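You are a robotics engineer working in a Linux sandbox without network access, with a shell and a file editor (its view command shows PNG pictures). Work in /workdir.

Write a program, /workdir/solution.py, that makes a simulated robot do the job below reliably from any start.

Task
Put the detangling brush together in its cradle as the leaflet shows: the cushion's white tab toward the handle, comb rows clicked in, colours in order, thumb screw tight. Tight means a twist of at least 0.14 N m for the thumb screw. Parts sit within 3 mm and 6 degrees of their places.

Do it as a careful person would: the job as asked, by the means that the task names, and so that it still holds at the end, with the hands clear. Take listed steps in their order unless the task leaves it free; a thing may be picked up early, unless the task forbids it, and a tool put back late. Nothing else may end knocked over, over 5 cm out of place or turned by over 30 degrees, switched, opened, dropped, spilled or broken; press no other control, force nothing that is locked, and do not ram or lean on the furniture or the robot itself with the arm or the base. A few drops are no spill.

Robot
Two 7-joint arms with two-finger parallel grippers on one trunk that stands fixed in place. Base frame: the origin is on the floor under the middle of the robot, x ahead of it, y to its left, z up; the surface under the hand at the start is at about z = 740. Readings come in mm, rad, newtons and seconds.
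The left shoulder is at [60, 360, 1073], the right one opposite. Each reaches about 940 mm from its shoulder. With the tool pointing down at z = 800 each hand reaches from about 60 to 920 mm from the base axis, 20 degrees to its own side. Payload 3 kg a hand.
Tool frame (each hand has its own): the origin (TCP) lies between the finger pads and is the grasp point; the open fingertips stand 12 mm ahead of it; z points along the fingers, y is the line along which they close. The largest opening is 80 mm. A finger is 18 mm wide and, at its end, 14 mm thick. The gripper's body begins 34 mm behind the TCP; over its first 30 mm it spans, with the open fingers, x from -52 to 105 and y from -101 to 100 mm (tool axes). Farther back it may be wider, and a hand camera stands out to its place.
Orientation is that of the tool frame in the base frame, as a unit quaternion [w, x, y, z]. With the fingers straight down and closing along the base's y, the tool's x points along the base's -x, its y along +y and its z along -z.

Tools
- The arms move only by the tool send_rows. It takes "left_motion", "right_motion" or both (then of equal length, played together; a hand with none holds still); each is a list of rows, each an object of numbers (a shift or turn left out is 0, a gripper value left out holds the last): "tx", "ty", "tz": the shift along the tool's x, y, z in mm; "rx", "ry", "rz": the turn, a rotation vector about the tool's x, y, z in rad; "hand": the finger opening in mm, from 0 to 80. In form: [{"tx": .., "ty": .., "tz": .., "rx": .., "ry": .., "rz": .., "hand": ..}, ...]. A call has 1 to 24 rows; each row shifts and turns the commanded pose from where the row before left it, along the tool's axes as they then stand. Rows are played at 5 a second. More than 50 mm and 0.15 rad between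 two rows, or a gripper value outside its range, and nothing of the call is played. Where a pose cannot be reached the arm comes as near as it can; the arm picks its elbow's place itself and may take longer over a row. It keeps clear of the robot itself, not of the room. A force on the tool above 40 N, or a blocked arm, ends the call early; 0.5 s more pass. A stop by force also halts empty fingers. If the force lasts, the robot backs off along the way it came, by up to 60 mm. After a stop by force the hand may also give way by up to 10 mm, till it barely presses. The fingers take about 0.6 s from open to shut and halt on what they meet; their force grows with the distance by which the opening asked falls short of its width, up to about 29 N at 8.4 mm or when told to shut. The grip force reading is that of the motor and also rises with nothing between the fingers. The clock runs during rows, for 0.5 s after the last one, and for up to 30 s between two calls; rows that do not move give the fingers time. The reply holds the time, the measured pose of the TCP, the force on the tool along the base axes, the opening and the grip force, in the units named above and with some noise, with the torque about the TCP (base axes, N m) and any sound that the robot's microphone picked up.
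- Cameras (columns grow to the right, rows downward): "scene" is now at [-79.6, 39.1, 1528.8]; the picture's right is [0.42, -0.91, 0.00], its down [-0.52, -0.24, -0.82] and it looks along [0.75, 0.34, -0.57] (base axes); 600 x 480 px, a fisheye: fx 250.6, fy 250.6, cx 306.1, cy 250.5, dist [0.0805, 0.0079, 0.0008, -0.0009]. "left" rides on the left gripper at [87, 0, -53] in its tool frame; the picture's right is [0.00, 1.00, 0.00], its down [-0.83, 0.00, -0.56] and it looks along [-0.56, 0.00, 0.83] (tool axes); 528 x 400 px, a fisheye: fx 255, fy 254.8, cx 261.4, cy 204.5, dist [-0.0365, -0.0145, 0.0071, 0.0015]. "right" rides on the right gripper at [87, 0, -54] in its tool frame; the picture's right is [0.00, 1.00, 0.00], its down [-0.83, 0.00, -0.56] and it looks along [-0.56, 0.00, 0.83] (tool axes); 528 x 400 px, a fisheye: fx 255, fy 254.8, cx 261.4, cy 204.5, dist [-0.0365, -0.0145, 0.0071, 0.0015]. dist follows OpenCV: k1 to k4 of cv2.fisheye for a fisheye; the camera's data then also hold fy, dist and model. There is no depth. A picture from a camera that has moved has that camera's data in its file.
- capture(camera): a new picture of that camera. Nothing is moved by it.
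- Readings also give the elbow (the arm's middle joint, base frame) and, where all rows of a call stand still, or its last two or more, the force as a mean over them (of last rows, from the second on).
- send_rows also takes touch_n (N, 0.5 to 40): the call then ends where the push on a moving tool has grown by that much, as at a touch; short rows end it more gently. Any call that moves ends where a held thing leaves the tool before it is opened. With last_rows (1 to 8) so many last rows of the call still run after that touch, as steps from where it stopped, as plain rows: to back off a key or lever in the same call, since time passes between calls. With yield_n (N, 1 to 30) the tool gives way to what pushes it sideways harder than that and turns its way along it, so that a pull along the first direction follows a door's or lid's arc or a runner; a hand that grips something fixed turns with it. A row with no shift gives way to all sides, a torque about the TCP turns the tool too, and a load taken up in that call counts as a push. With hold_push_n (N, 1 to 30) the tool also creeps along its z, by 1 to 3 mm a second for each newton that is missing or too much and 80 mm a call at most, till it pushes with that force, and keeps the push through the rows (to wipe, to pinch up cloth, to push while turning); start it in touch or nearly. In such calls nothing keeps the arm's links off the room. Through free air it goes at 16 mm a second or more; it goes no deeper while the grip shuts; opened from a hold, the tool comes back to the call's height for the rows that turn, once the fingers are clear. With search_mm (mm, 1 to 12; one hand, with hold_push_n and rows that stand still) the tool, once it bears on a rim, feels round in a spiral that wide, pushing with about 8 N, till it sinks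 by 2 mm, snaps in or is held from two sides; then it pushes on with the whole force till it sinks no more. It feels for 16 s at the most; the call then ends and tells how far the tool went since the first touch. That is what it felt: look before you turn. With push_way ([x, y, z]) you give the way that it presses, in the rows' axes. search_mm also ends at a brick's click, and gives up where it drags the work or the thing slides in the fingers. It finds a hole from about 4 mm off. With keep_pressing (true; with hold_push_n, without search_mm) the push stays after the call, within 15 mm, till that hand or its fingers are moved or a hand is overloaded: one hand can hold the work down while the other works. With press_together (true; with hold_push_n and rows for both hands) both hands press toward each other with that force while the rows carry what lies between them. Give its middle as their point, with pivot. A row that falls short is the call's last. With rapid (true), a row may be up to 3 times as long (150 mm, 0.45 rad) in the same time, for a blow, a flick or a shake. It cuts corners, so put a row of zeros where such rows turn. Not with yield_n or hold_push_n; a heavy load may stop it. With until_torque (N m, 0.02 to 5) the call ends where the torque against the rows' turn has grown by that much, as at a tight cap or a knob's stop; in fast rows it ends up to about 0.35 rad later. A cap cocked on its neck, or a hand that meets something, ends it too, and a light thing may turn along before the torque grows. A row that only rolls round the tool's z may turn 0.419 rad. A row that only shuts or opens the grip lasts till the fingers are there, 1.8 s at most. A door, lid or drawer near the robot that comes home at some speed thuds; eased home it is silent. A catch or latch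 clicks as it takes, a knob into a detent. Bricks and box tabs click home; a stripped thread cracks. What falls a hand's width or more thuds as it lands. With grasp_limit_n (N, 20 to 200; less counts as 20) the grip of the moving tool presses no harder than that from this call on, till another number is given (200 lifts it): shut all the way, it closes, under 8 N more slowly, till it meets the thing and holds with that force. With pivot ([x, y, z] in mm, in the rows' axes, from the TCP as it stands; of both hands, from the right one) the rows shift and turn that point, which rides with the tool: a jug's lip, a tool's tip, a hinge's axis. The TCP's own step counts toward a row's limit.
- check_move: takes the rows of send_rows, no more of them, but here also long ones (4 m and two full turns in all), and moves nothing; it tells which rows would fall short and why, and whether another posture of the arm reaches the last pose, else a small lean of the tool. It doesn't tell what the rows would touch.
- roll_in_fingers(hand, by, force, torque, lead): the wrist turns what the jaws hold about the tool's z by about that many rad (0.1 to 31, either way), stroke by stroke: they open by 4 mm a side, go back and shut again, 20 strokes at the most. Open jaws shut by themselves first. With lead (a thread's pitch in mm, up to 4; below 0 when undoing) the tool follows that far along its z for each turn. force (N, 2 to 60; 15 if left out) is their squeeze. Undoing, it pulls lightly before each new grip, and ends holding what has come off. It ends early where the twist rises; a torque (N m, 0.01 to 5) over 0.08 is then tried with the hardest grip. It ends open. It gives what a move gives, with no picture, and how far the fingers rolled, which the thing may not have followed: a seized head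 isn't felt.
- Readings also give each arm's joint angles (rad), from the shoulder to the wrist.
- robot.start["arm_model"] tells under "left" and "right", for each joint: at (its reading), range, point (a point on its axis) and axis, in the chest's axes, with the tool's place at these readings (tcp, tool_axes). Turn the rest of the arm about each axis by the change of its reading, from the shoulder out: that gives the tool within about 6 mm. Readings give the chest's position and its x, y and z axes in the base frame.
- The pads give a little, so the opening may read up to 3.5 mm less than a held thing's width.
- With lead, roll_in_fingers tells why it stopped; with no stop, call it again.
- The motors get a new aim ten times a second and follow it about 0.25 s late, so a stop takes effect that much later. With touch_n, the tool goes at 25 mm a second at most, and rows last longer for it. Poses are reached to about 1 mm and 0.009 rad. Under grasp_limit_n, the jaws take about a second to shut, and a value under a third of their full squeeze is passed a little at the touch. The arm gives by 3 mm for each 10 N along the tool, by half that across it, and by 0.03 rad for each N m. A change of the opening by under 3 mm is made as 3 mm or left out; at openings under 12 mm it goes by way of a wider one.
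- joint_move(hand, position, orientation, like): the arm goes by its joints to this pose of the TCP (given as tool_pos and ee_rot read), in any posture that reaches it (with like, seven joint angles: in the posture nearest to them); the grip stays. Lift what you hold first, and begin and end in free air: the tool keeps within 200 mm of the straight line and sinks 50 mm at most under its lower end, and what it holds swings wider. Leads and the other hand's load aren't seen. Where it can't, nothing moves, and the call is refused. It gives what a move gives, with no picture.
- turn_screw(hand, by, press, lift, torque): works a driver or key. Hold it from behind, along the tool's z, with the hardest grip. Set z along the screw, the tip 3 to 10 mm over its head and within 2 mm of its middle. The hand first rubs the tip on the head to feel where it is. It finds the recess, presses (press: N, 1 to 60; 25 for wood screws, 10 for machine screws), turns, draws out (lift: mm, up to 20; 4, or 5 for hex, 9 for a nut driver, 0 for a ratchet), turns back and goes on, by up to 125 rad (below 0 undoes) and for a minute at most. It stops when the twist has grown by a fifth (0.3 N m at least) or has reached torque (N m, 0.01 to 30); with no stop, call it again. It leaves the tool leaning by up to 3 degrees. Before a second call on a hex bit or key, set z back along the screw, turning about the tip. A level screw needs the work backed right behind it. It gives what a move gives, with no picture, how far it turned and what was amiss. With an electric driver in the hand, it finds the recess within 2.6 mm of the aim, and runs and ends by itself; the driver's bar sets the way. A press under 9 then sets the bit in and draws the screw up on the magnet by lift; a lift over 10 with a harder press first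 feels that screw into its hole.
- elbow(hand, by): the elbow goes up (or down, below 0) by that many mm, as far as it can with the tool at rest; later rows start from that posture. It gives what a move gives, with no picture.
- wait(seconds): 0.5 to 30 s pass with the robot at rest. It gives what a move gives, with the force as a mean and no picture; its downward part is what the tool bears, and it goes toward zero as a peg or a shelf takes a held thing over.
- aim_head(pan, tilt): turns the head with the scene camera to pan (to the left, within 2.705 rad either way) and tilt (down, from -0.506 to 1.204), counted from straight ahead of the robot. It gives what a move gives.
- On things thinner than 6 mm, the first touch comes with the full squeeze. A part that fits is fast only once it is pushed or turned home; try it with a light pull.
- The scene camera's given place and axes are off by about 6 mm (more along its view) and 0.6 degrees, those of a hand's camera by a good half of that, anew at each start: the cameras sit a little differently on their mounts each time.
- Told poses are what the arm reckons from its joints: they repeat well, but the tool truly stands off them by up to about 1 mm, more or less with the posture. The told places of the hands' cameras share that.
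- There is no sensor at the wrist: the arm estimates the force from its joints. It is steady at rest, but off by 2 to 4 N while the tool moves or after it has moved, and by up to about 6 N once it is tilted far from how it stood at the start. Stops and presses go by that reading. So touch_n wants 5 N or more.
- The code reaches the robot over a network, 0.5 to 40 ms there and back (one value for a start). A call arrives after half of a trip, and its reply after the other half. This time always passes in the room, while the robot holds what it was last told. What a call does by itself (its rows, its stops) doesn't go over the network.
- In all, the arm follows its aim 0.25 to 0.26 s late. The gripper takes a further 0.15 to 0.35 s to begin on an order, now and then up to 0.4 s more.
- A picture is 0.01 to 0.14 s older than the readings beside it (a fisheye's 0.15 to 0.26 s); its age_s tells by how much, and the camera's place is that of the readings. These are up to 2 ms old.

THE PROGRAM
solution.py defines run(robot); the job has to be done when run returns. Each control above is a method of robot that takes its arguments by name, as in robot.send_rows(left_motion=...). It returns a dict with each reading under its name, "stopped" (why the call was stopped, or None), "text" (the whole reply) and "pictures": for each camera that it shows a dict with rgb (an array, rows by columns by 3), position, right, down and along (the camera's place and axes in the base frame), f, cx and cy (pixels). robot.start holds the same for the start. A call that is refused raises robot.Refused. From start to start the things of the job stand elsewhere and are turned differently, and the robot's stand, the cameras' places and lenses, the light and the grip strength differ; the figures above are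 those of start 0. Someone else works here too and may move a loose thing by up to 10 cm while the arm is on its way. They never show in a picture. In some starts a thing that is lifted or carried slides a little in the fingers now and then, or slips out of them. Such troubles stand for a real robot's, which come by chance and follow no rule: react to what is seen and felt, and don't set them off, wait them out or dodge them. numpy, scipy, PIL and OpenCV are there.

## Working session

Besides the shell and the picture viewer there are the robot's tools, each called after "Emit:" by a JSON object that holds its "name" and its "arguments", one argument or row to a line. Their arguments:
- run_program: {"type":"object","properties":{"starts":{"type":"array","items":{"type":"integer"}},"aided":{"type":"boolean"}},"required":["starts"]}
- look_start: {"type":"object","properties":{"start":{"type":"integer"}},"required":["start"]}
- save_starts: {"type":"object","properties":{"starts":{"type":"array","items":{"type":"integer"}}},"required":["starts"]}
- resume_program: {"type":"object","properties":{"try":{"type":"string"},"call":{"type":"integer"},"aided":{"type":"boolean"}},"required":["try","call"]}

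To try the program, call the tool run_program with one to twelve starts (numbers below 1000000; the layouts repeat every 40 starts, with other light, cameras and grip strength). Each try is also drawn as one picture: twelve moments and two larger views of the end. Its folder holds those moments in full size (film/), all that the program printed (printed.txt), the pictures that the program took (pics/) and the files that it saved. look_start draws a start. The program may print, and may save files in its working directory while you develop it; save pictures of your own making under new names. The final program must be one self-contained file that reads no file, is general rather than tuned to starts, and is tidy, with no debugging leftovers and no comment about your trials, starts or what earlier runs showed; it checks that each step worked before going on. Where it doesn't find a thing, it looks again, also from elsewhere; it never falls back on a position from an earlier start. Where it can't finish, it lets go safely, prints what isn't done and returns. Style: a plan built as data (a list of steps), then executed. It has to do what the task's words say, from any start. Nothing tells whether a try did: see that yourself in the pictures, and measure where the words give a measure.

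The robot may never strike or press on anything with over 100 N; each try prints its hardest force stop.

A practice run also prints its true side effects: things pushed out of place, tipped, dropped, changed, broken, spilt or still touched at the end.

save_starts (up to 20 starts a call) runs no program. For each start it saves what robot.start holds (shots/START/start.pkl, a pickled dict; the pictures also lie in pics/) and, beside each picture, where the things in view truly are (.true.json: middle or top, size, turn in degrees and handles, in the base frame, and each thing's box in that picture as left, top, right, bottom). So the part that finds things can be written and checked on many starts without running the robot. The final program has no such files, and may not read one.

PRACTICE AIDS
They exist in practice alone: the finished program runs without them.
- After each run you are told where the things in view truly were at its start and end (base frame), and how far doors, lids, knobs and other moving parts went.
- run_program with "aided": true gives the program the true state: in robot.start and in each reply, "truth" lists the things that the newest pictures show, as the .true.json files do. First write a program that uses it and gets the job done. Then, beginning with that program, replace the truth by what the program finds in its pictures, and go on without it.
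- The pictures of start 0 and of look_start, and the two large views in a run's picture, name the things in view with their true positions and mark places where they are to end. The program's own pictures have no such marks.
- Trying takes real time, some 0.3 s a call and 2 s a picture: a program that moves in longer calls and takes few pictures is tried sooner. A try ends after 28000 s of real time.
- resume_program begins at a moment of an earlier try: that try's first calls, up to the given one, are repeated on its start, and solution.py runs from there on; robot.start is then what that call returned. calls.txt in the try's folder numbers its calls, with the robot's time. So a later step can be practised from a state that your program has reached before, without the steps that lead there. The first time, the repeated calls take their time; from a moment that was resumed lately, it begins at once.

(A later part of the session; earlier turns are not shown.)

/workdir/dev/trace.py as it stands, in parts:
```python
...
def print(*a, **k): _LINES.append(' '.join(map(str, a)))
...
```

View /workdir/pics/ends.png

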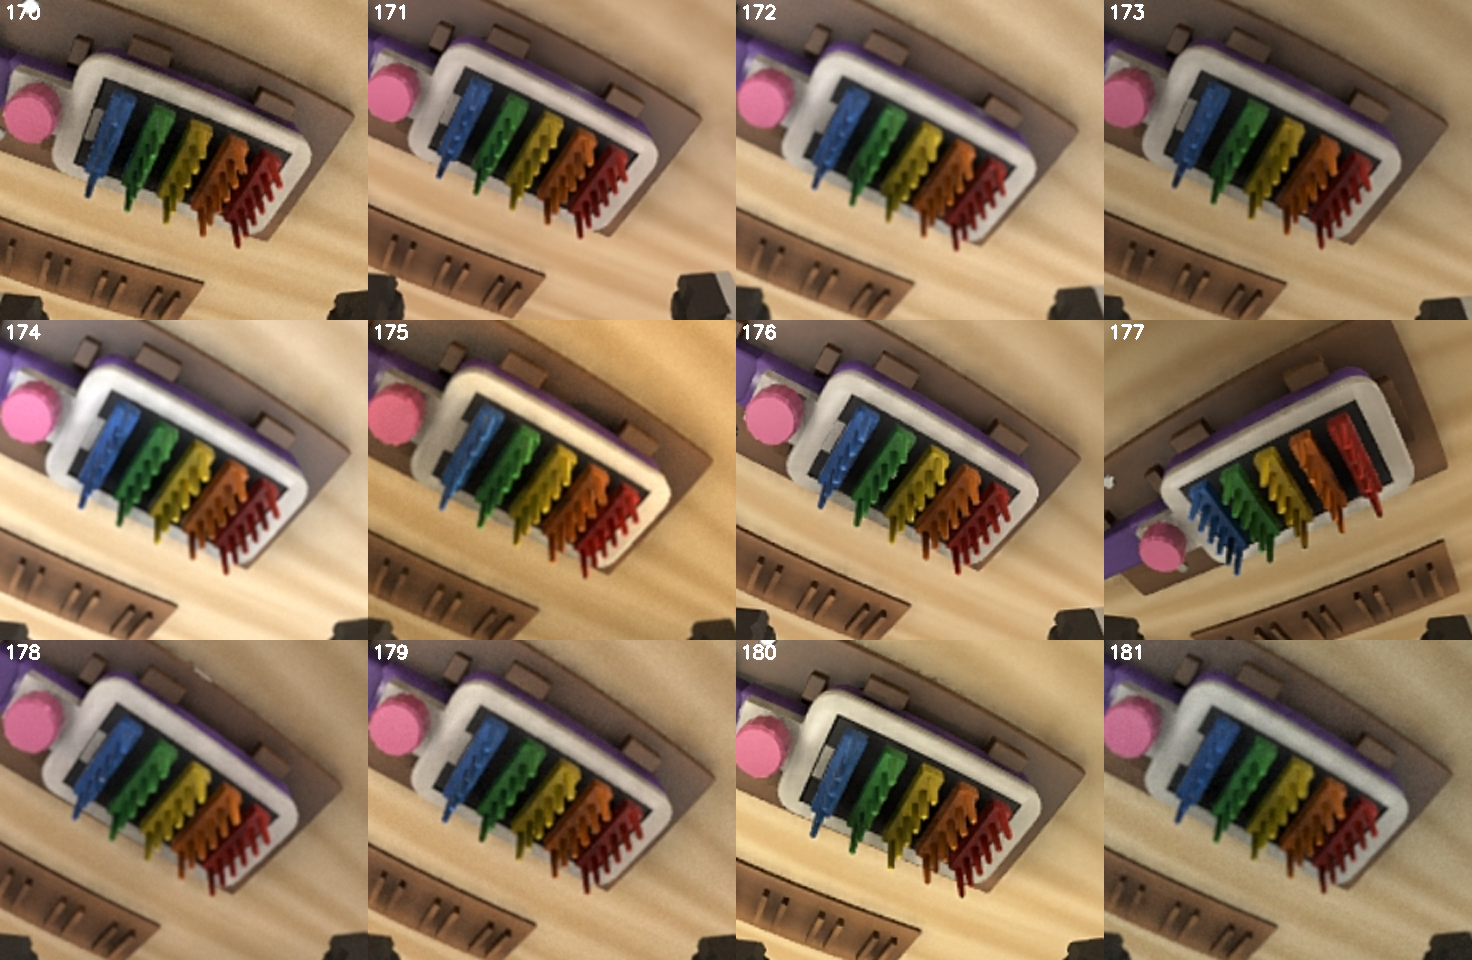

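Emit:
{"name": "run_program", "arguments": {
  "starts": [182,183,184,185,186,187,188,189,190,191,192,193]
}}

```text
start 182: the program ran to its end; ended at 1252 s after 644 calls; force stops 0; side effects: none; picture: runs/042_start182/film.png
truly, at the start (base frame, mm): brush cushion middle [425.0, 162.0, 746.0], turned -159.0 degrees; brush frame middle [727.0, 250.0, 744.0], turned -164.0 degrees; red comb row middle [463.0, 12.0, 744.0], turned 164.0 degrees; orange comb row middle [666.0, -20.0, 744.0], turned -173.0 degrees; yellow comb row middle [783.0, -68.0, 744.0], turned 9.0 degrees; green comb row middle [797.0, 148.0, 744.0], turned 4.0 degrees; blue comb row middle [654.0, -189.0, 744.0], turned 145.0 degrees; thumb screw middle [562.0, -139.0, 751.0], turned 123.0 degrees; thumb nut middle [626.0, -272.0, 747.0], turned -90.0 degrees; thumb nut middle [566.0, -272.0, 747.0], turned -90.0 degrees; mill stand middle [631.0, -402.0, 810.0], turned -90.0 degrees; crank middle [723.0, -264.0, 759.0], turned -5.0 degrees; bridge bar middle [746.0, -402.0, 745.0], turned -87.0 degrees; brush back middle [591.0, 12.0, 755.0], turned -90.0 degrees; coarse sieve middle [566.0, -552.0, 753.0], turned -90.0 degrees; fine sieve middle [656.0, -552.0, 753.0], turned -90.0 degrees
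truly, at the end (base frame, mm): brush cushion middle [592.0, 66.0, 763.0], turned -90.0 degrees; brush frame middle [592.0, 56.0, 766.0], turned -90.0 degrees; red comb row middle [592.0, 100.0, 777.0], turned -90.0 degrees; orange comb row middle [592.0, 84.0, 777.0], turned -90.0 degrees; yellow comb row middle [592.0, 68.0, 777.0], turned -90.0 degrees; green comb row middle [592.0, 52.0, 777.0], turned -92.0 degrees; blue comb row middle [592.0, 36.0, 777.0], turned -90.0 degrees; thumb screw middle [591.0, 5.0, 769.0], turned -113.0 degrees; coarse sieve middle [566.0, -552.0, 753.0], turned -90.0 degrees; mill stand middle [631.0, -402.0, 810.0], turned -90.0 degrees; thumb nut middle [566.0, -272.0, 747.0], turned -90.0 degrees; fine sieve middle [656.0, -552.0, 753.0], turned -90.0 degrees; thumb nut middle [626.0, -272.0, 747.0], turned -90.0 degrees
The brush is together and its screw is tight.

start 183: the program ran to its end; ended at 846 s after 464 calls; force stops 0; side effects: none; picture: runs/042_start183/film.png
truly, at the start (base frame, mm): brush cushion middle [513.0, 195.0, 746.0], turned -40.0 degrees; brush frame middle [673.0, 176.0, 744.0], turned 12.0 degrees; red comb row middle [658.0, -222.0, 744.0], turned -4.0 degrees; orange comb row middle [747.0, 81.0, 747.0], turned 0.0 degrees; yellow comb row middle [776.0, 163.0, 744.0], turned 103.0 degrees; green comb row middle [446.0, -46.0, 744.0], turned 23.0 degrees; blue comb row middle [679.0, 17.0, 745.0], turned 177.0 degrees; thumb screw middle [788.0, 0.0, 751.0], turned -6.0 degrees; thumb nut middle [626.0, -322.0, 747.0], turned -90.0 degrees; thumb nut middle [566.0, -322.0, 747.0], turned -90.0 degrees; crank middle [723.0, -314.0, 759.0], turned -5.0 degrees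; brush back middle [591.0, -38.0, 755.0], turned -90.0 degrees; hair towel middle [702.0, 389.0, 761.0], its own corners [[778.0, 465.0, 743.0], [710.0, 408.0, 743.0], [563.0, 443.0, 778.0], [666.0, 266.0, 746.0]], 28% lying open; mill stand middle [631.0, -452.0, 810.0], turned -90.0 degrees; bridge bar middle [746.0, -452.0, 745.0], turned -87.0 degrees; leaflet middle [918.0, 19.0, 873.0], turned -89.0 degrees
truly, at the end (base frame, mm): brush cushion middle [592.0, 17.0, 763.0], turned -90.0 degrees; brush frame middle [673.0, 176.0, 744.0], turned 12.0 degrees; red comb row middle [592.0, 51.0, 777.0], turned -90.0 degrees; orange comb row middle [592.0, 35.0, 777.0], turned -90.0 degrees; yellow comb row middle [668.0, -8.0, 748.0], turned 59.0 degrees; green comb row middle [446.0, -46.0, 744.0], turned 23.0 degrees; blue comb row middle [677.0, 18.0, 745.0], turned 176.0 degrees; thumb screw middle [401.0, 180.0, 751.0], turned 150.0 degrees; thumb nut middle [566.0, -322.0, 747.0], turned -90.0 degrees; coarse sieve middle [566.0, -602.0, 753.0], turned -90.0 degrees; mill stand middle [631.0, -452.0, 810.0], turned -90.0 degrees; thumb nut middle [626.0, -322.0, 747.0], turned -90.0 degrees
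click the yellow comb row in: the left arm was stopped: stopped in row 12 (left hand): the held thing left the tool; the commanded pose is now the measured one
click the yellow comb row in: the yellow row was not felt where it was seen
click the yellow comb row in: there is no room to take the yellow row
click the yellow comb row in: there is no room to take the yellow row
click the yellow comb row in: there is no room to take the yellow row
click the yellow comb row in: there is no room to take the yellow row
click the yellow comb row in: there is no room to take the yellow row
click the yellow comb row in: there is no room to take the yellow row
Not done: click the yellow comb row in; click the green comb row in; click the blue comb row in; lay the frame on; set the thumb screw in its hole; tighten the thumb screw; keep the comb rows clicked in; look the brush over; take the hands away

start 184: the program ran to its end; ended at 1340 s after 686 calls; force stops 0; side effects: none; picture: runs/042_start184/film.png
truly, at the start (base frame, mm): brush cushion middle [501.0, 42.0, 746.0], turned -69.0 degrees; brush frame middle [797.0, 162.0, 744.0], turned 114.0 degrees; red comb row middle [710.0, -121.0, 744.0], turned -38.0 degrees; orange comb row middle [816.0, -224.0, 744.0], turned -67.0 degrees; yellow comb row middle [705.0, -201.0, 744.0], turned -126.0 degrees; green comb row middle [780.0, -149.0, 744.0], turned -157.0 degrees; blue comb row middle [679.0, 206.0, 744.0], turned -165.0 degrees; thumb screw middle [761.0, -5.0, 755.0], turned 159.0 degrees; thumb nut middle [616.0, -322.0, 747.0], turned -90.0 degrees; thumb nut middle [676.0, -322.0, 747.0], turned -90.0 degrees; crank middle [773.0, -313.0, 759.0], turned -5.0 degrees; mill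 stand middle [681.0, -452.0, 810.0], turned -90.0 degrees; hair towel middle [751.0, 389.0, 761.0], its own corners [[828.0, 465.0, 743.0], [760.0, 408.0, 743.0], [613.0, 443.0, 778.0], [716.0, 267.0, 746.0]], 28% lying open; brush back middle [641.0, -38.0, 755.0], turned -90.0 degrees
truly, at the end (base frame, mm): brush cushion middle [641.0, 16.0, 763.0], turned -91.0 degrees; brush frame middle [641.0, 7.0, 766.0], turned -91.0 degrees; red comb row middle [641.0, 51.0, 777.0], turned -90.0 degrees; orange comb row middle [641.0, 35.0, 777.0], turned -90.0 degrees; yellow comb row middle [641.0, 19.0, 777.0], turned -90.0 degrees; green comb row middle [641.0, 3.0, 777.0], turned -90.0 degrees; blue comb row middle [641.0, -13.0, 777.0], turned -90.0 degrees; thumb screw middle [641.0, -45.0, 769.0], turned -133.0 degrees; thumb nut middle [616.0, -322.0, 747.0], turned -90.0 degrees; coarse sieve middle [616.0, -602.0, 753.0], turned -90.0 degrees; mill stand middle [681.0, -452.0, 810.0], turned -90.0 degrees
click the red comb row in: the right arm was stopped: stopped in row 8 (right hand): the held thing left the tool; the commanded pose is now the measured one
click the red comb row in: the right arm was stopped: stopped in row 1 (right hand): the held thing left the tool; the commanded pose is now the measured one
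click the blue comb row in: the left arm was stopped: stopped in row 5 (left hand): the held thing left the tool; the commanded pose is now the measured one
The brush is together and its screw is tight.

start 185: the program ran to its end; ended at 1574 s after 774 calls; force stops 0; side effects: none; picture: runs/042_start185/film.png
truly, at the start (base frame, mm): brush cushion middle [409.0, 97.0, 746.0], turned -79.0 degrees; brush frame middle [725.0, 241.0, 744.0], turned -16.0 degrees; red comb row middle [789.0, 18.0, 744.0], turned 78.0 degrees; orange comb row middle [684.0, 205.0, 747.0], turned -65.0 degrees; yellow comb row middle [585.0, -205.0, 744.0], turned -57.0 degrees; green comb row middle [667.0, -119.0, 744.0], turned -75.0 degrees; blue comb row middle [761.0, 154.0, 744.0], turned -10.0 degrees; thumb screw middle [751.0, -91.0, 751.0], turned -81.0 degrees; thumb nut middle [566.0, -272.0, 747.0], turned -90.0 degrees; thumb nut middle [626.0, -272.0, 747.0], turned -90.0 degrees; mill stand middle [631.0, -402.0, 810.0], turned -90.0 degrees; crank middle [723.0, -263.0, 759.0], turned -5.0 degrees; bridge bar middle [746.0, -402.0, 745.0], turned -87.0 degrees; coarse sieve middle [566.0, -552.0, 753.0], turned -90.0 degrees; fine sieve middle [656.0, -552.0, 753.0], turned -90.0 degrees; brush back middle [591.0, 12.0, 755.0], turned -90.0 degrees
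truly, at the end (base frame, mm): brush cushion middle [591.0, 66.0, 763.0], turned -90.0 degrees; brush frame middle [591.0, 56.0, 766.0], turned -90.0 degrees; red comb row middle [591.0, 100.0, 777.0], turned -90.0 degrees; orange comb row middle [591.0, 84.0, 777.0], turned -90.0 degrees; yellow comb row middle [591.0, 68.0, 777.0], turned -90.0 degrees; green comb row middle [591.0, 52.0, 777.0], turned -89.0 degrees; blue comb row middle [591.0, 36.0, 777.0], turned -89.0 degrees; thumb screw middle [591.0, 4.0, 769.0], turned -177.0 degrees; coarse sieve middle [566.0, -552.0, 753.0], turned -90.0 degrees; mill stand middle [631.0, -402.0, 810.0], turned -90.0 degrees; thumb nut middle [566.0, -272.0, 747.0], turned -90.0 degrees; fine sieve middle [656.0, -552.0, 753.0], turned -90.0 degrees; thumb nut middle [626.0, -272.0, 747.0], turned -90.0 degrees
click the yellow comb row in: the right arm was stopped: stopped in row 3 (right hand): the held thing left the tool; the commanded pose is now the measured one
click the yellow comb row in: the right arm was stopped: stopped in row 4 (right hand): the held thing left the tool; the commanded pose is now the measured one
click the blue comb row in: the hand fell short of its pose
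The brush is together and its screw is tight.

start 186: the program ran to its end; ended at 1290 s after 665 calls; force stops 0; side effects: none; picture: runs/042_start186/film.png
truly, at the start (base frame, mm): brush cushion middle [478.0, 80.0, 746.0], turned -159.0 degrees; brush frame middle [739.0, 89.0, 744.0], turned -18.0 degrees; red comb row middle [676.0, -356.0, 744.0], turned 101.0 degrees; orange comb row middle [784.0, -84.0, 744.0], turned -9.0 degrees; yellow comb row middle [447.0, -97.0, 744.0], turned 140.0 degrees; green comb row middle [777.0, -244.0, 744.0], turned 19.0 degrees; blue comb row middle [733.0, 88.0, 744.0], turned -115.0 degrees; thumb screw middle [794.0, 0.0, 751.0], turned -162.0 degrees; thumb nut middle [566.0, -422.0, 747.0], turned -90.0 degrees; hair towel middle [702.0, 289.0, 761.0], its own corners [[778.0, 365.0, 743.0], [710.0, 308.0, 743.0], [563.0, 343.0, 778.0], [666.0, 167.0, 746.0]], 28% lying open; brush back middle [591.0, -138.0, 755.0], turned -90.0 degrees; thumb nut middle [626.0, -422.0, 747.0], turned -90.0 degrees; mill stand middle [631.0, -552.0, 810.0], turned -90.0 degrees; crank middle [723.0, -413.0, 759.0], turned -5.0 degrees
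truly, at the end (base frame, mm): brush cushion middle [592.0, -83.0, 763.0], turned -90.0 degrees; brush frame middle [592.0, -93.0, 766.0], turned -90.0 degrees; red comb row middle [592.0, -49.0, 777.0], turned -90.0 degrees; orange comb row middle [592.0, -65.0, 777.0], turned -90.0 degrees; yellow comb row middle [592.0, -81.0, 777.0], turned -91.0 degrees; green comb row middle [592.0, -97.0, 777.0], turned -90.0 degrees; blue comb row middle [592.0, -113.0, 777.0], turned -90.0 degrees; thumb screw middle [591.0, -145.0, 769.0], turned -110.0 degrees; thumb nut middle [566.0, -422.0, 747.0], turned -90.0 degrees; thumb nut middle [626.0, -422.0, 747.0], turned -90.0 degrees; mill stand middle [631.0, -552.0, 810.0], turned -90.0 degrees
The brush is together and its screw is tight.

start 187: the program ran to its end; ended at 1278 s after 665 calls; force stops 0; side effects: none; picture: runs/042_start187/film.png
truly, at the start (base frame, mm): brush cushion middle [426.0, -27.0, 746.0], turned 107.0 degrees; brush frame middle [656.0, 55.0, 744.0], turned 5.0 degrees; red comb row middle [688.0, -339.0, 744.0], turned 160.0 degrees; orange comb row middle [740.0, 22.0, 744.0], turned -154.0 degrees; yellow comb row middle [526.0, -15.0, 744.0], turned -6.0 degrees; green comb row middle [698.0, -408.0, 744.0], turned 17.0 degrees; blue comb row middle [668.0, -109.0, 745.0], turned 161.0 degrees; thumb screw middle [766.0, -91.0, 751.0], turned -91.0 degrees; thumb nut middle [566.0, -472.0, 747.0], turned -90.0 degrees; brush back middle [591.0, -188.0, 755.0], turned -90.0 degrees; thumb nut middle [626.0, -472.0, 747.0], turned -90.0 degrees; crank middle [723.0, -463.0, 759.0], turned -5.0 degrees; mill stand middle [631.0, -602.0, 810.0], turned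 -90.0 degrees
truly, at the end (base frame, mm): brush cushion middle [592.0, -134.0, 763.0], turned -90.0 degrees; brush frame middle [592.0, -144.0, 766.0], turned -90.0 degrees; red comb row middle [592.0, -100.0, 777.0], turned -91.0 degrees; orange comb row middle [592.0, -116.0, 777.0], turned -90.0 degrees; yellow comb row middle [592.0, -132.0, 777.0], turned -91.0 degrees; green comb row middle [591.0, -148.0, 777.0], turned -91.0 degrees; blue comb row middle [591.0, -164.0, 777.0], turned -91.0 degrees; thumb screw middle [591.0, -196.0, 769.0], turned -100.0 degrees; thumb nut middle [566.0, -472.0, 747.0], turned -90.0 degrees; thumb nut middle [626.0, -472.0, 747.0], turned -90.0 degrees; mill stand middle [631.0, -602.0, 810.0], turned -90.0 degrees
put the cushion in, tab toward the handle: the right arm was stopped: stopped in row 14 (right hand): the held thing left the tool; the commanded pose is now the measured one
click the green comb row in: the right arm was stopped: stopped in row 15 (right hand): the held thing left the tool; the commanded pose is now the measured one
The brush is together and its screw is tight.

start 188: the program ran to its end; ended at 1392 s after 688 calls; force stops 0; side effects: none; picture: runs/042_start188/film.png
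truly, at the start (base frame, mm): brush cushion middle [592.0, 239.0, 746.0], turned -98.0 degrees; brush frame middle [706.0, 249.0, 744.0], turned -17.0 degrees; red comb row middle [786.0, 125.0, 744.0], turned 71.0 degrees; orange comb row middle [802.0, 22.0, 744.0], turned -106.0 degrees; yellow comb row middle [741.0, -18.0, 748.0], turned 64.0 degrees; green comb row middle [501.0, 48.0, 744.0], turned -65.0 degrees; blue comb row middle [741.0, -163.0, 744.0], turned 51.0 degrees; thumb screw middle [723.0, -102.0, 751.0], turned 70.0 degrees; thumb nut middle [626.0, -272.0, 747.0], turned -90.0 degrees; hair towel middle [701.0, 439.0, 761.0], its own corners [[778.0, 515.0, 743.0], [710.0, 458.0, 743.0], [563.0, 493.0, 778.0], [666.0, 317.0, 746.0]], 28% lying open; thumb nut middle [566.0, -272.0, 747.0], turned -90.0 degrees; crank middle [723.0, -263.0, 759.0], turned -5.0 degrees; mill stand middle [631.0, -402.0, 810.0], turned -90.0 degrees; bridge bar middle [746.0, -402.0, 745.0], turned -87.0 degrees; brush back middle [591.0, 12.0, 755.0], turned -90.0 degrees; leaflet middle [933.0, 68.0, 873.0], turned -90.0 degrees
truly, at the end (base frame, mm): brush cushion middle [591.0, 66.0, 763.0], turned -90.0 degrees; brush frame middle [591.0, 56.0, 766.0], turned -91.0 degrees; red comb row middle [591.0, 100.0, 777.0], turned -90.0 degrees; orange comb row middle [591.0, 84.0, 777.0], turned -90.0 degrees; yellow comb row middle [591.0, 68.0, 777.0], turned -89.0 degrees; green comb row middle [591.0, 52.0, 777.0], turned -89.0 degrees; blue comb row middle [591.0, 36.0, 777.0], turned -91.0 degrees; thumb screw middle [591.0, 4.0, 769.0], turned -115.0 degrees; coarse sieve middle [566.0, -552.0, 753.0], turned -90.0 degrees; mill stand middle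 [631.0, -402.0, 810.0], turned -90.0 degrees; thumb nut middle [566.0, -272.0, 747.0], turned -90.0 degrees; fine sieve middle [656.0, -552.0, 753.0], turned -90.0 degrees; thumb nut middle [626.0, -272.0, 747.0], turned -90.0 degrees
click the yellow comb row in: the right arm was stopped: stopped in row 15 (right hand): the held thing left the tool; the commanded pose is now the measured one
tighten the thumb screw: the thumb screw is not felt in its hole
The brush is together and its screw is tight.

start 189: the program ran to its end; ended at 1282 s after 651 calls; force stops 0; side effects: none; picture: runs/042_start189/film.png
truly, at the start (base frame, mm): brush cushion middle [477.0, 108.0, 746.0], turned -146.0 degrees; brush frame middle [645.0, 96.0, 744.0], turned 6.0 degrees; red comb row middle [543.0, -236.0, 744.0], turned 23.0 degrees; orange comb row middle [698.0, -244.0, 744.0], turned -165.0 degrees; yellow comb row middle [781.0, -275.0, 744.0], turned 43.0 degrees; green comb row middle [772.0, 138.0, 744.0], turned -62.0 degrees; blue comb row middle [785.0, 28.0, 744.0], turned -7.0 degrees; thumb screw middle [586.0, -322.0, 751.0], turned 33.0 degrees; thumb nut middle [566.0, -372.0, 747.0], turned -90.0 degrees; thumb nut middle [626.0, -372.0, 747.0], turned -90.0 degrees; hair towel middle [702.0, 339.0, 761.0], its own corners [[778.0, 415.0, 743.0], [710.0, 358.0, 743.0], [563.0, 393.0, 778.0], [666.0, 216.0, 746.0]], 28% lying open; crank middle [723.0, -364.0, 759.0], turned -5.0 degrees; mill stand middle [631.0, -502.0, 810.0], turned -90.0 degrees; brush back middle [591.0, -88.0, 755.0], turned -90.0 degrees; bridge bar middle [746.0, -502.0, 745.0], turned -87.0 degrees; coarse sieve middle [566.0, -652.0, 753.0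], turned -90.0 degrees
truly, at the end (base frame, mm): brush cushion middle [591.0, -34.0, 763.0], turned -90.0 degrees; brush frame middle [592.0, -44.0, 766.0], turned -90.0 degrees; red comb row middle [591.0, 0.0, 777.0], turned -90.0 degrees; orange comb row middle [591.0, -16.0, 777.0], turned -90.0 degrees; yellow comb row middle [591.0, -32.0, 777.0], turned -90.0 degrees; green comb row middle [591.0, -48.0, 777.0], turned -91.0 degrees; blue comb row middle [591.0, -64.0, 777.0], turned -89.0 degrees; thumb screw middle [591.0, -95.0, 769.0], turned -109.0 degrees; thumb nut middle [566.0, -372.0, 747.0], turned -90.0 degrees; mill stand middle [631.0, -502.0, 810.0], turned -90.0 degrees; thumb nut middle [626.0, -372.0, 747.0], turned -90.0 degrees; coarse sieve middle [566.0, -652.0, 753.0], turned -90.0 degrees
The brush is together and its screw is tight.

start 190: the program ran to its end; ended at 1505 s after 779 calls; force stops 0; side effects: none; picture: runs/042_start190/film.png
truly, at the start (base frame, mm): brush cushion middle [484.0, 56.0, 746.0], turned -90.0 degrees; brush frame middle [576.0, 247.0, 744.0], turned 15.0 degrees; red comb row middle [702.0, 136.0, 745.0], turned 115.0 degrees; orange comb row middle [780.0, 88.0, 744.0], turned 110.0 degrees; yellow comb row middle [733.0, 272.0, 744.0], turned -23.0 degrees; green comb row middle [733.0, -148.0, 744.0], turned -19.0 degrees; blue comb row middle [592.0, -158.0, 744.0], turned -5.0 degrees; thumb screw middle [662.0, 13.0, 751.0], turned 27.0 degrees; thumb nut middle [626.0, -272.0, 747.0], turned -90.0 degrees; thumb nut middle [566.0, -272.0, 747.0], turned -90.0 degrees; crank middle [723.0, -263.0, 759.0], turned -5.0 degrees; mill stand middle [631.0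, -402.0, 810.0], turned -90.0 degrees; bridge bar middle [746.0, -402.0, 745.0], turned -87.0 degrees; brush back middle [591.0, 12.0, 755.0], turned -90.0 degrees; hair towel middle [701.0, 439.0, 761.0], its own corners [[778.0, 515.0, 743.0], [710.0, 458.0, 743.0], [563.0, 493.0, 778.0], [666.0, 317.0, 746.0]], 28% lying open; fine sieve middle [656.0, -552.0, 753.0], turned -90.0 degrees
truly, at the end (base frame, mm): brush cushion middle [592.0, 67.0, 763.0], turned -90.0 degrees; brush frame middle [592.0, 57.0, 766.0], turned -90.0 degrees; red comb row middle [592.0, 101.0, 777.0], turned -90.0 degrees; orange comb row middle [592.0, 85.0, 777.0], turned -91.0 degrees; yellow comb row middle [592.0, 69.0, 777.0], turned -90.0 degrees; green comb row middle [592.0, 53.0, 777.0], turned -90.0 degrees; blue comb row middle [592.0, 37.0, 777.0], turned -90.0 degrees; thumb screw middle [591.0, 5.0, 769.0], turned -42.0 degrees; coarse sieve middle [566.0, -552.0, 753.0], turned -90.0 degrees; mill stand middle [631.0, -402.0, 810.0], turned -90.0 degrees; thumb nut middle [566.0, -272.0, 747.0], turned -90.0 degrees; fine sieve middle [656.0, -552.0, 753.0], turned -90.0 degrees; thumb nut middle [626.0, -272.0, 747.0], turned -90.0 degrees
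put the cushion in, tab toward the handle: the held part has slipped out of the fingers
click the yellow comb row in: the hand fell short of its pose
set the thumb screw in its hole: the right arm was stopped: stopped in row 12 (right hand): the held thing left the tool; the commanded pose is now the measured one
The brush is together and its screw is tight.

start 191: the program ran to its end; ended at 1344 s after 673 calls; force stops 0; side effects: none; picture: runs/042_start191/film.png
truly, at the start (base frame, mm): brush cushion middle [393.0, 85.0, 746.0], turned -30.0 degrees; brush frame middle [717.0, 151.0, 744.0], turned -7.0 degrees; red comb row middle [582.0, -211.0, 744.0], turned 123.0 degrees; orange comb row middle [623.0, 195.0, 744.0], turned -178.0 degrees; yellow comb row middle [762.0, -41.0, 744.0], turned -149.0 degrees; green comb row middle [535.0, 224.0, 744.0], turned 110.0 degrees; blue comb row middle [661.0, -95.0, 744.0], turned -128.0 degrees; thumb screw middle [761.0, -134.0, 751.0], turned -52.0 degrees; thumb nut middle [566.0, -322.0, 747.0], turned -90.0 degrees; thumb nut middle [626.0, -322.0, 747.0], turned -90.0 degrees; brush back middle [591.0, -38.0, 755.0], turned -90.0 degrees; hair towel middle [701.0, 389.0, 761.0], its own corners [[778.0, 465.0, 743.0], [710.0, 408.0, 743.0], [563.0, 443.0, 778.0], [666.0, 267.0, 746.0]], 28% lying open; crank middle [723.0, -313.0, 759.0], turned -5.0 degrees; mill stand middle [631.0, -452.0, 810.0], turned -90.0 degrees; leaflet middle [916.0, -10.0, 873.0], turned -92.0 degrees
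truly, at the end (base frame, mm): brush cushion middle [591.0, 16.0, 763.0], turned -91.0 degrees; brush frame middle [591.0, 5.0, 766.0], turned -91.0 degrees; red comb row middle [592.0, 50.0, 777.0], turned -91.0 degrees; orange comb row middle [592.0, 34.0, 777.0], turned -90.0 degrees; yellow comb row middle [591.0, 18.0, 777.0], turned -92.0 degrees; green comb row middle [591.0, 2.0, 777.0], turned -91.0 degrees; blue comb row middle [591.0, -14.0, 777.0], turned -92.0 degrees; thumb screw middle [591.0, -46.0, 769.0], turned -110.0 degrees; thumb nut middle [566.0, -322.0, 747.0], turned -90.0 degrees; coarse sieve middle [566.0, -602.0, 753.0], turned -90.0 degrees; mill stand middle [631.0, -452.0, 810.0], turned -90.0 degrees; thumb nut middle [626.0, -322.0, 747.0], turned -90.0 degrees
click the red comb row in: the red row has slid in the fingers
The brush is together and its screw is tight.

start 192: the program ran to its end; ended at 1326 s after 654 calls; force stops 0; side effects: none; picture: runs/042_start192/film.png
truly, at the start (base frame, mm): brush cushion middle [666.0, 62.0, 746.0], turned 172.0 degrees; brush frame middle [806.0, 5.0, 744.0], turned 105.0 degrees; red comb row middle [722.0, -411.0, 744.0], turned -94.0 degrees; orange comb row middle [709.0, -224.0, 744.0], turned -23.0 degrees; yellow comb row middle [556.0, -33.0, 744.0], turned -156.0 degrees; green comb row middle [646.0, -43.0, 747.0], turned 106.0 degrees; blue comb row middle [798.0, -106.0, 747.0], turned 0.0 degrees; thumb screw middle [776.0, -335.0, 751.0], turned -61.0 degrees; brush back middle [641.0, -188.0, 755.0], turned -90.0 degrees; hair towel middle [752.0, 239.0, 761.0], its own corners [[828.0, 315.0, 743.0], [760.0, 258.0, 743.0], [613.0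, 293.0, 778.0], [716.0, 117.0, 746.0]], 28% lying open; thumb nut middle [616.0, -472.0, 747.0], turned -90.0 degrees
truly, at the end (base frame, mm): brush cushion middle [641.0, -135.0, 763.0], turned -91.0 degrees; brush frame middle [641.0, -145.0, 766.0], turned -90.0 degrees; red comb row middle [641.0, -101.0, 777.0], turned -90.0 degrees; orange comb row middle [641.0, -117.0, 777.0], turned -90.0 degrees; yellow comb row middle [641.0, -133.0, 777.0], turned -91.0 degrees; green comb row middle [641.0, -149.0, 777.0], turned -92.0 degrees; blue comb row middle [641.0, -165.0, 777.0], turned -91.0 degrees; thumb screw middle [641.0, -196.0, 769.0], turned -113.0 degrees; thumb nut middle [616.0, -472.0, 747.0], turned -90.0 degrees; thumb nut middle [676.0, -472.0, 747.0], turned -90.0 degrees
The brush is together and its screw is tight.

start 193: the program ran to its end; ended at 934 s after 610 calls; force stops 0; side effects: none; picture: runs/042_start193/film.png
truly, at the start (base frame, mm): brush cushion middle [509.0, -102.0, 746.0], turned 59.0 degrees; brush frame middle [803.0, 11.0, 744.0], turned 105.0 degrees; red comb row middle [567.0, 1.0, 744.0], turned 57.0 degrees; orange comb row middle [657.0, -385.0, 744.0], turned 19.0 degrees; yellow comb row middle [819.0, -199.0, 744.0], turned 178.0 degrees; green comb row middle [712.0, 40.0, 744.0], turned -122.0 degrees; blue comb row middle [740.0, -373.0, 744.0], turned -64.0 degrees; thumb screw middle [712.0, -313.0, 751.0], turned -108.0 degrees; thumb nut middle [616.0, -472.0, 747.0], turned -90.0 degrees; thumb nut middle [676.0, -472.0, 747.0], turned -90.0 degrees; brush back middle [641.0, -188.0, 755.0], turned -90.0 degrees; mill stand middle [681.0, -602.0, 810.0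], turned -90.0 degrees; hair towel middle [752.0, 239.0, 761.0], its own corners [[828.0, 315.0, 743.0], [760.0, 258.0, 743.0], [613.0, 293.0, 778.0], [716.0, 117.0, 746.0]], 28% lying open; crank middle [773.0, -463.0, 759.0], turned -5.0 degrees
truly, at the end (base frame, mm): brush cushion middle [640.0, -134.0, 763.0], turned -90.0 degrees; brush frame middle [803.0, 11.0, 744.0], turned 105.0 degrees; red comb row middle [640.0, -99.0, 777.0], turned -90.0 degrees; orange comb row middle [640.0, -115.0, 777.0], turned -90.0 degrees; yellow comb row middle [640.0, -131.0, 777.0], turned -90.0 degrees; green comb row middle [712.0, 40.0, 744.0], turned -122.0 degrees; blue comb row middle [740.0, -373.0, 744.0], turned -64.0 degrees; thumb screw middle [712.0, -313.0, 751.0], turned -108.0 degrees; thumb nut middle [616.0, -472.0, 747.0], turned -90.0 degrees; thumb nut middle [676.0, -472.0, 747.0], turned -90.0 degrees
find the parts: the close views of the brush do not agree
find the parts: the close views of the brush do not agree
put the cushion in, tab toward the handle: the cushion was not seen
click the red comb row in: the right arm was stopped: stopped in row 3 (right hand): the held thing left the tool; the commanded pose is now the measured one
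click the green comb row in: the right arm was stopped: stopped in row 16 (right hand): the force on the tool changed by as much as was asked; the commanded pose now lies on the row's line, as far along as the tool got
click the green comb row in: the right arm was stopped: stopped in row 6 (right hand): the force on the tool changed by as much as was asked; the commanded pose now lies on the row's line, as far along as the tool got
click the green comb row in: the right arm was stopped: stopped in row 6 (right hand): the force on the tool changed by as much as was asked; the commanded pose now lies on the row's line, as far along as the tool got
click the green comb row in: the right arm was stopped: stopped in row 6 (right hand): the force on the tool changed by as much as was asked; the commanded pose now lies on the row's line, as far along as the tool got
click the green comb row in: the right arm was stopped: stopped in row 6 (right hand): the force on the tool changed by as much as was asked; the commanded pose now lies on the row's line, as far along as the tool got
click the green comb row in: the right arm was stopped: stopped in row 5 (right hand): the force on the tool changed by as much as was asked; the commanded pose now lies on the row's line, as far along as the tool got
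click the green comb row in: the right arm was stopped: stopped in row 5 (right hand): the force on the tool changed by as much as was asked; the commanded pose now lies on the row's line, as far along as the tool got
click the green comb row in: the right arm was stopped: stopped in row 6 (right hand): the force on the tool changed by as much as was asked; the commanded pose now lies on the row's line, as far along as the tool got
Not done: click the green comb row in; click the blue comb row in; lay the frame on; set the thumb screw in its hole; tighten the thumb screw; keep the comb rows clicked in; look the brush over; take the hands away
```

```bash
cd /workdir; ls runs/042_start193/pics | head -80 | tr '\n' ' '; echo; head -60 runs/042_start193/calls.txt | cut -c1-200
```

```text
000_left.json 000_left.png 000_right.json 000_right.png 000_scene.json 000_scene.png 001_right.json 001_right.png 002_left.json 002_left.png 010_left.json 010_left.png 014_left.json 014_left.png 018_left.json 018_left.png 021_left.json 021_left.png 025_left.json 025_left.png 028_left.json 028_left.png 032_left.json 032_left.png 035_left.json 035_left.png 046_right.json 046_right.png 050_right.json 050_right.png 054_right.json 054_right.png 057_right.json 057_right.png 061_right.json 061_right.png 064_right.json 064_right.png 068_right.json 068_right.png 071_right.json 071_right.png 083_right.json 083_right.png 084_left.json 084_left.png 089_left.json 089_left.png 093_left.json 093_left.png 097_left.json 097_left.png 100_left.json 100_left.png 104_left.json 104_left.png 107_left.json 107_left.png 111_left.json 111_left.png 114_left.json 114_left.png 124_right.json 124_right.png 128_right.json 128_right.png 132_right.json 132_right.png 135_right.json 135_right.png 139_right.json 139_right.png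 142_right.json 142_right.png 145_right.json 145_right.png 149_right.json 149_right.png 160_right.json 160_right.png 
1 0.0 s capture
2 0.1 s capture
3 1.6 s send_rows
4 2.7 s send_rows
5 3.7 s joint_move
6 4.4 s send_rows
7 5.5 s send_rows
8 6.4 s send_rows
9 6.4 s capture
10 7.2 s send_rows
11 8.5 s send_rows
12 9.4 s send_rows
13 9.4 s capture
14 11.6 s send_rows
15 12.5 s send_rows
16 12.6 s capture
17 15.5 s send_rows
18 16.4 s send_rows
19 16.4 s capture
20 18.8 s send_rows
21 19.7 s send_rows
22 19.7 s capture
23 21.6 s send_rows
24 22.5 s send_rows
25 22.5 s capture
26 24.5 s send_rows
27 25.4 s send_rows
28 25.4 s capture
29 27.8 s send_rows
30 28.7 s send_rows
31 28.7 s capture
32 29.8 s send_rows
33 35.1 s send_rows
34 36.6 s send_rows
35 38.5 s joint_move
36 39.2 s send_rows
37 41.1 s send_rows
38 42.1 s send_rows
39 42.1 s capture
40 42.8 s send_rows
41 44.1 s send_rows
42 45.0 s send_rows
43 45.1 s capture
44 47.4 s send_rows
45 48.3 s send_rows
46 48.4 s capture
47 51.3 s send_rows
48 52.2 s send_rows
49 52.2 s capture
50 54.6 s send_rows
51 55.5 s send_rows
52 55.5 s capture
53 57.3 s send_rows
54 58.2 s send_rows
55 58.2 s capture
56 60.1 s send_rows
57 61.1 s send_rows
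58 61.1 s capture
59 63.4 s send_rows
60 64.4 s send_rows
```

View /workdir/runs/042_start193/film.png

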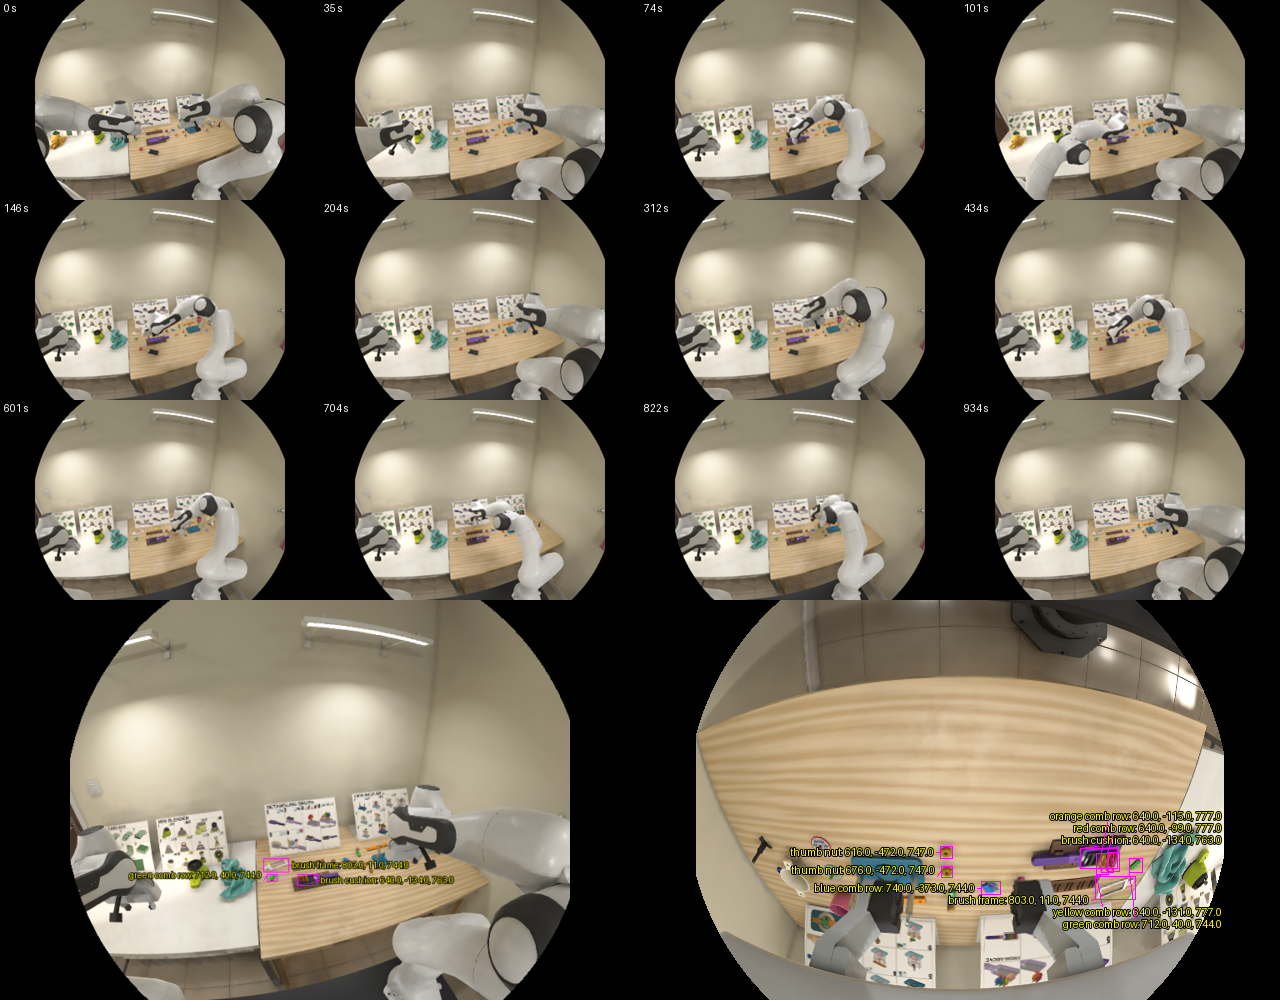

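```bash
cd /workdir; cat dev/mosaic.py | head -20; P=runs/042_start193/pics; ./py dev/mosaic.py pics/m.png 4 0.7 $P/001_right.png $P/002_left.png $P/010_left.png $P/014_left.png $P/018_left.png $P/021_left.png $P/025_left.png $P/035_left.png $P/046_right.png $P/050_right.png $P/054_right.png $P/071_right.png; ls $P | grep png | tail -62 | tr '\n' ' '; sed -n 60,84p runs/042_start193/calls.txt | tr '\n' ';'
```

```text
import sys,cv2,numpy as np
out=sys.argv[1]; cols=int(sys.argv[2]); sc=float(sys.argv[3])
ims=[cv2.imread(f) for f in sys.argv[4:]]
ims=[cv2.resize(i,None,fx=sc,fy=sc,interpolation=cv2.INTER_CUBIC if sc>1 else cv2.INTER_AREA) for i in ims]
h=max(i.shape[0] for i in ims); w=max(i.shape[1] for i in ims)
rows=(len(ims)+cols-1)//cols
M=np.zeros((rows*h,cols*w,3),np.uint8)
for k,i in enumerate(ims):
    M[k//cols*h:k//cols*h+i.shape[0],k%cols*w:k%cols*w+i.shape[1]]=i
    cv2.putText(M,sys.argv[4+k].split('/')[-1][:24],(k%cols*w+3,k//cols*h+14),0,0.45,(0,255,255),1)
cv2.imwrite(out,M)
199_right.png 203_right.png 206_right.png 210_right.png 213_right.png 216_right.png 219_right.png 223_right.png 235_left.png 239_left.png 248_right.png 252_right.png 260_left.png 264_left.png 272_right.png 276_right.png 286_left.png 290_left.png 297_right.png 301_right.png 310_left.png 314_left.png 322_right.png 326_right.png 329_right.png 332_right.png 336_right.png 351_right.png 359_right.png 364_right.png 372_right.png 375_right.png 378_right.png 382_right.png 399_right.png 416_right.png 429_right.png 432_right.png 436_right.png 440_right.png 448_right.png 452_right.png 461_right.png 466_right.png 469_right.png 473_right.png 489_right.png 505_right.png 514_right.png 518_right.png 527_right.png 532_right.png 537_right.png 543_right.png 556_right.png 573_right.png 581_right.png 585_right.png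 594_right.png 598_right.png 603_right.png 609_right.png 60 64.4 s send_rows;61 64.4 s capture;62 68.9 s send_rows;63 70.8 s send_rows;64 74.1 s send_rows;65 75.2 s send_rows;66 77.3 s send_rows;67 78.2 s send_rows;68 81.4 s send_rows;69 82.7 s joint_move;70 82.7 s capture;71 82.8 s capture;72 84.3 s send_rows;73 87.3 s send_rows;74 88.2 s send_rows;75 88.2 s capture;76 89.0 s send_rows;77 90.3 s send_rows;78 91.2 s send_rows;79 91.2 s capture;80 93.3 s send_rows;81 94.3 s send_rows;82 94.3 s capture;83 97.2 s send_rows;84 98.1 s send_rows;
```

View /workdir/pics/m.png

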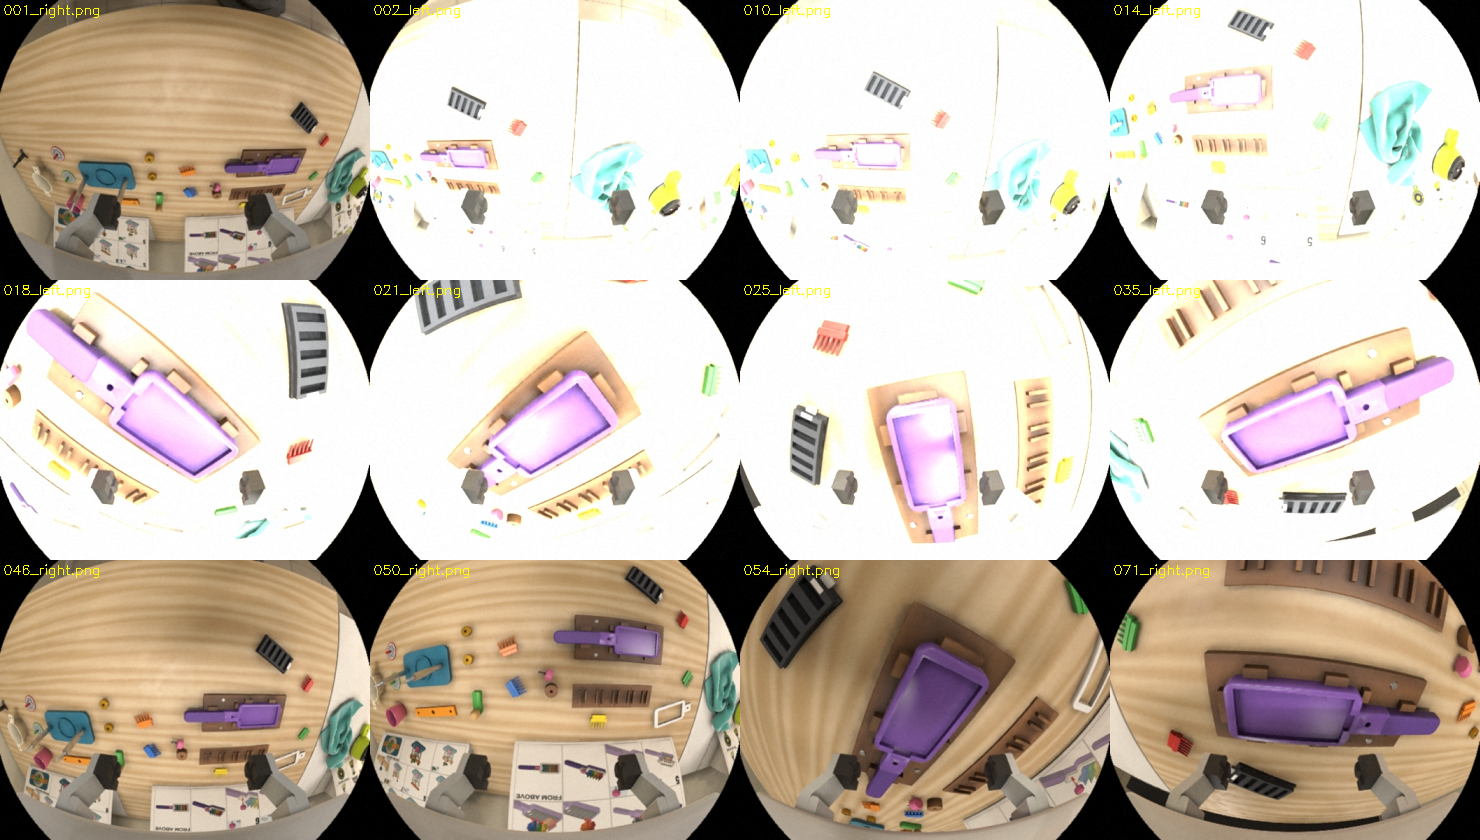

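```bash
cd /workdir; cat > dev/expo.py <<'E'
import glob,re,cv2,numpy as np,os
res={}
for d in sorted(glob.glob('/workdir/runs/*_start*')):
    s=int(re.search(r'start(\d+)',d).group(1))
    if s in res: continue
    out=[]
    for cam in('left','right'):
        fs=sorted(glob.glob(f'{d}/pics/*_{cam}.png'))[:6]
        if len(fs)<1: break
        v=[]
        for f in (fs[0],fs[-1]):
            im=cv2.imread(f)[60:230,130:400].reshape(-1,3)
            v+= [np.median(im[:,2]),(im.max(1)>=250).mean()]
        out.append(v)
    if len(out)==2: res[s]=out
print(len(res))
rows=[(v[0],s,c,v) for s,o in res.items() for c,v in zip('LR',o)]
rows.sort()
for r in rows[:8]+rows[-16:]: print(r[1],r[2],np.round(r[3],2))
print(np.percentile([r[0] for r in rows],[1,5,25,50,75,95,99]))
E
./py dev/expo.py; P=runs/042_start193/pics; ./py dev/mosaic.py pics/m.png 4 0.7 $P/000_left.png $P/000_scene.png $P/514_right.png $P/527_right.png $P/532_right.png $P/543_right.png $P/556_right.png $P/573_right.png; cat $P/000_left.json | cut -c1-600
```

```text
194
182 L [140.   0.  93.   0.]
137 L [142.   0.  95.   0.]
61 L [144.   0.  99.   0.]
101 L [144.   0.  89.   0.]
98 L [145.   0.  95.   0.]
164 L [146.   0. 108.   0.]
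154 L [148.   0.  88.   0.]
188 L [148.   0.  94.   0.]
104 L [2.36e+02 1.50e-01 1.29e+02 0.00e+00]
176 R [237.     0.25 135.     0.  ]
132 R [2.38e+02 2.00e-01 1.45e+02 0.00e+00]
174 R [2.38e+02 1.80e-01 1.30e+02 0.00e+00]
78 L [240.     0.46 131.     0.  ]
128 R [243.     0.31 139.     0.  ]
22 R [2.46e+02 4.30e-01 1.44e+02 1.00e-02]
136 R [2.46e+02 4.20e-01 1.50e+02 2.00e-02]
155 R [247.     0.45 125.     0.  ]
104 R [248.     0.48 142.     0.  ]
35 L [2.49e+02 5.00e-01 1.66e+02 1.00e-02]
43 L [2.52e+02 5.60e-01 1.63e+02 4.00e-02]
77 R [2.53e+02 6.10e-01 1.61e+02 4.00e-02]
43 R [2.54e+02 6.10e-01 1.33e+02 1.00e-02]
119 L [254.     0.58 113.     0.  ]
193 L [255.     0.95 254.     0.78]
[144.87 156.   174.75 190.5  209.   233.   252.13]
{"position": [392.9, 69.9, 1056.2], "right": [-0.0007, 1.0, -0.0004], "down": [0.8271, 0.0009, 0.5621], "along": [0.5621, 0.0001, -0.8271], "f": 255.0, "cx": 261.4, "cy": 204.5, "fy": 254.8, "dist": [-0.0365, -0.0145, 0.0071, 0.0015], "model": "fisheye", "age_s": 0.227}
```

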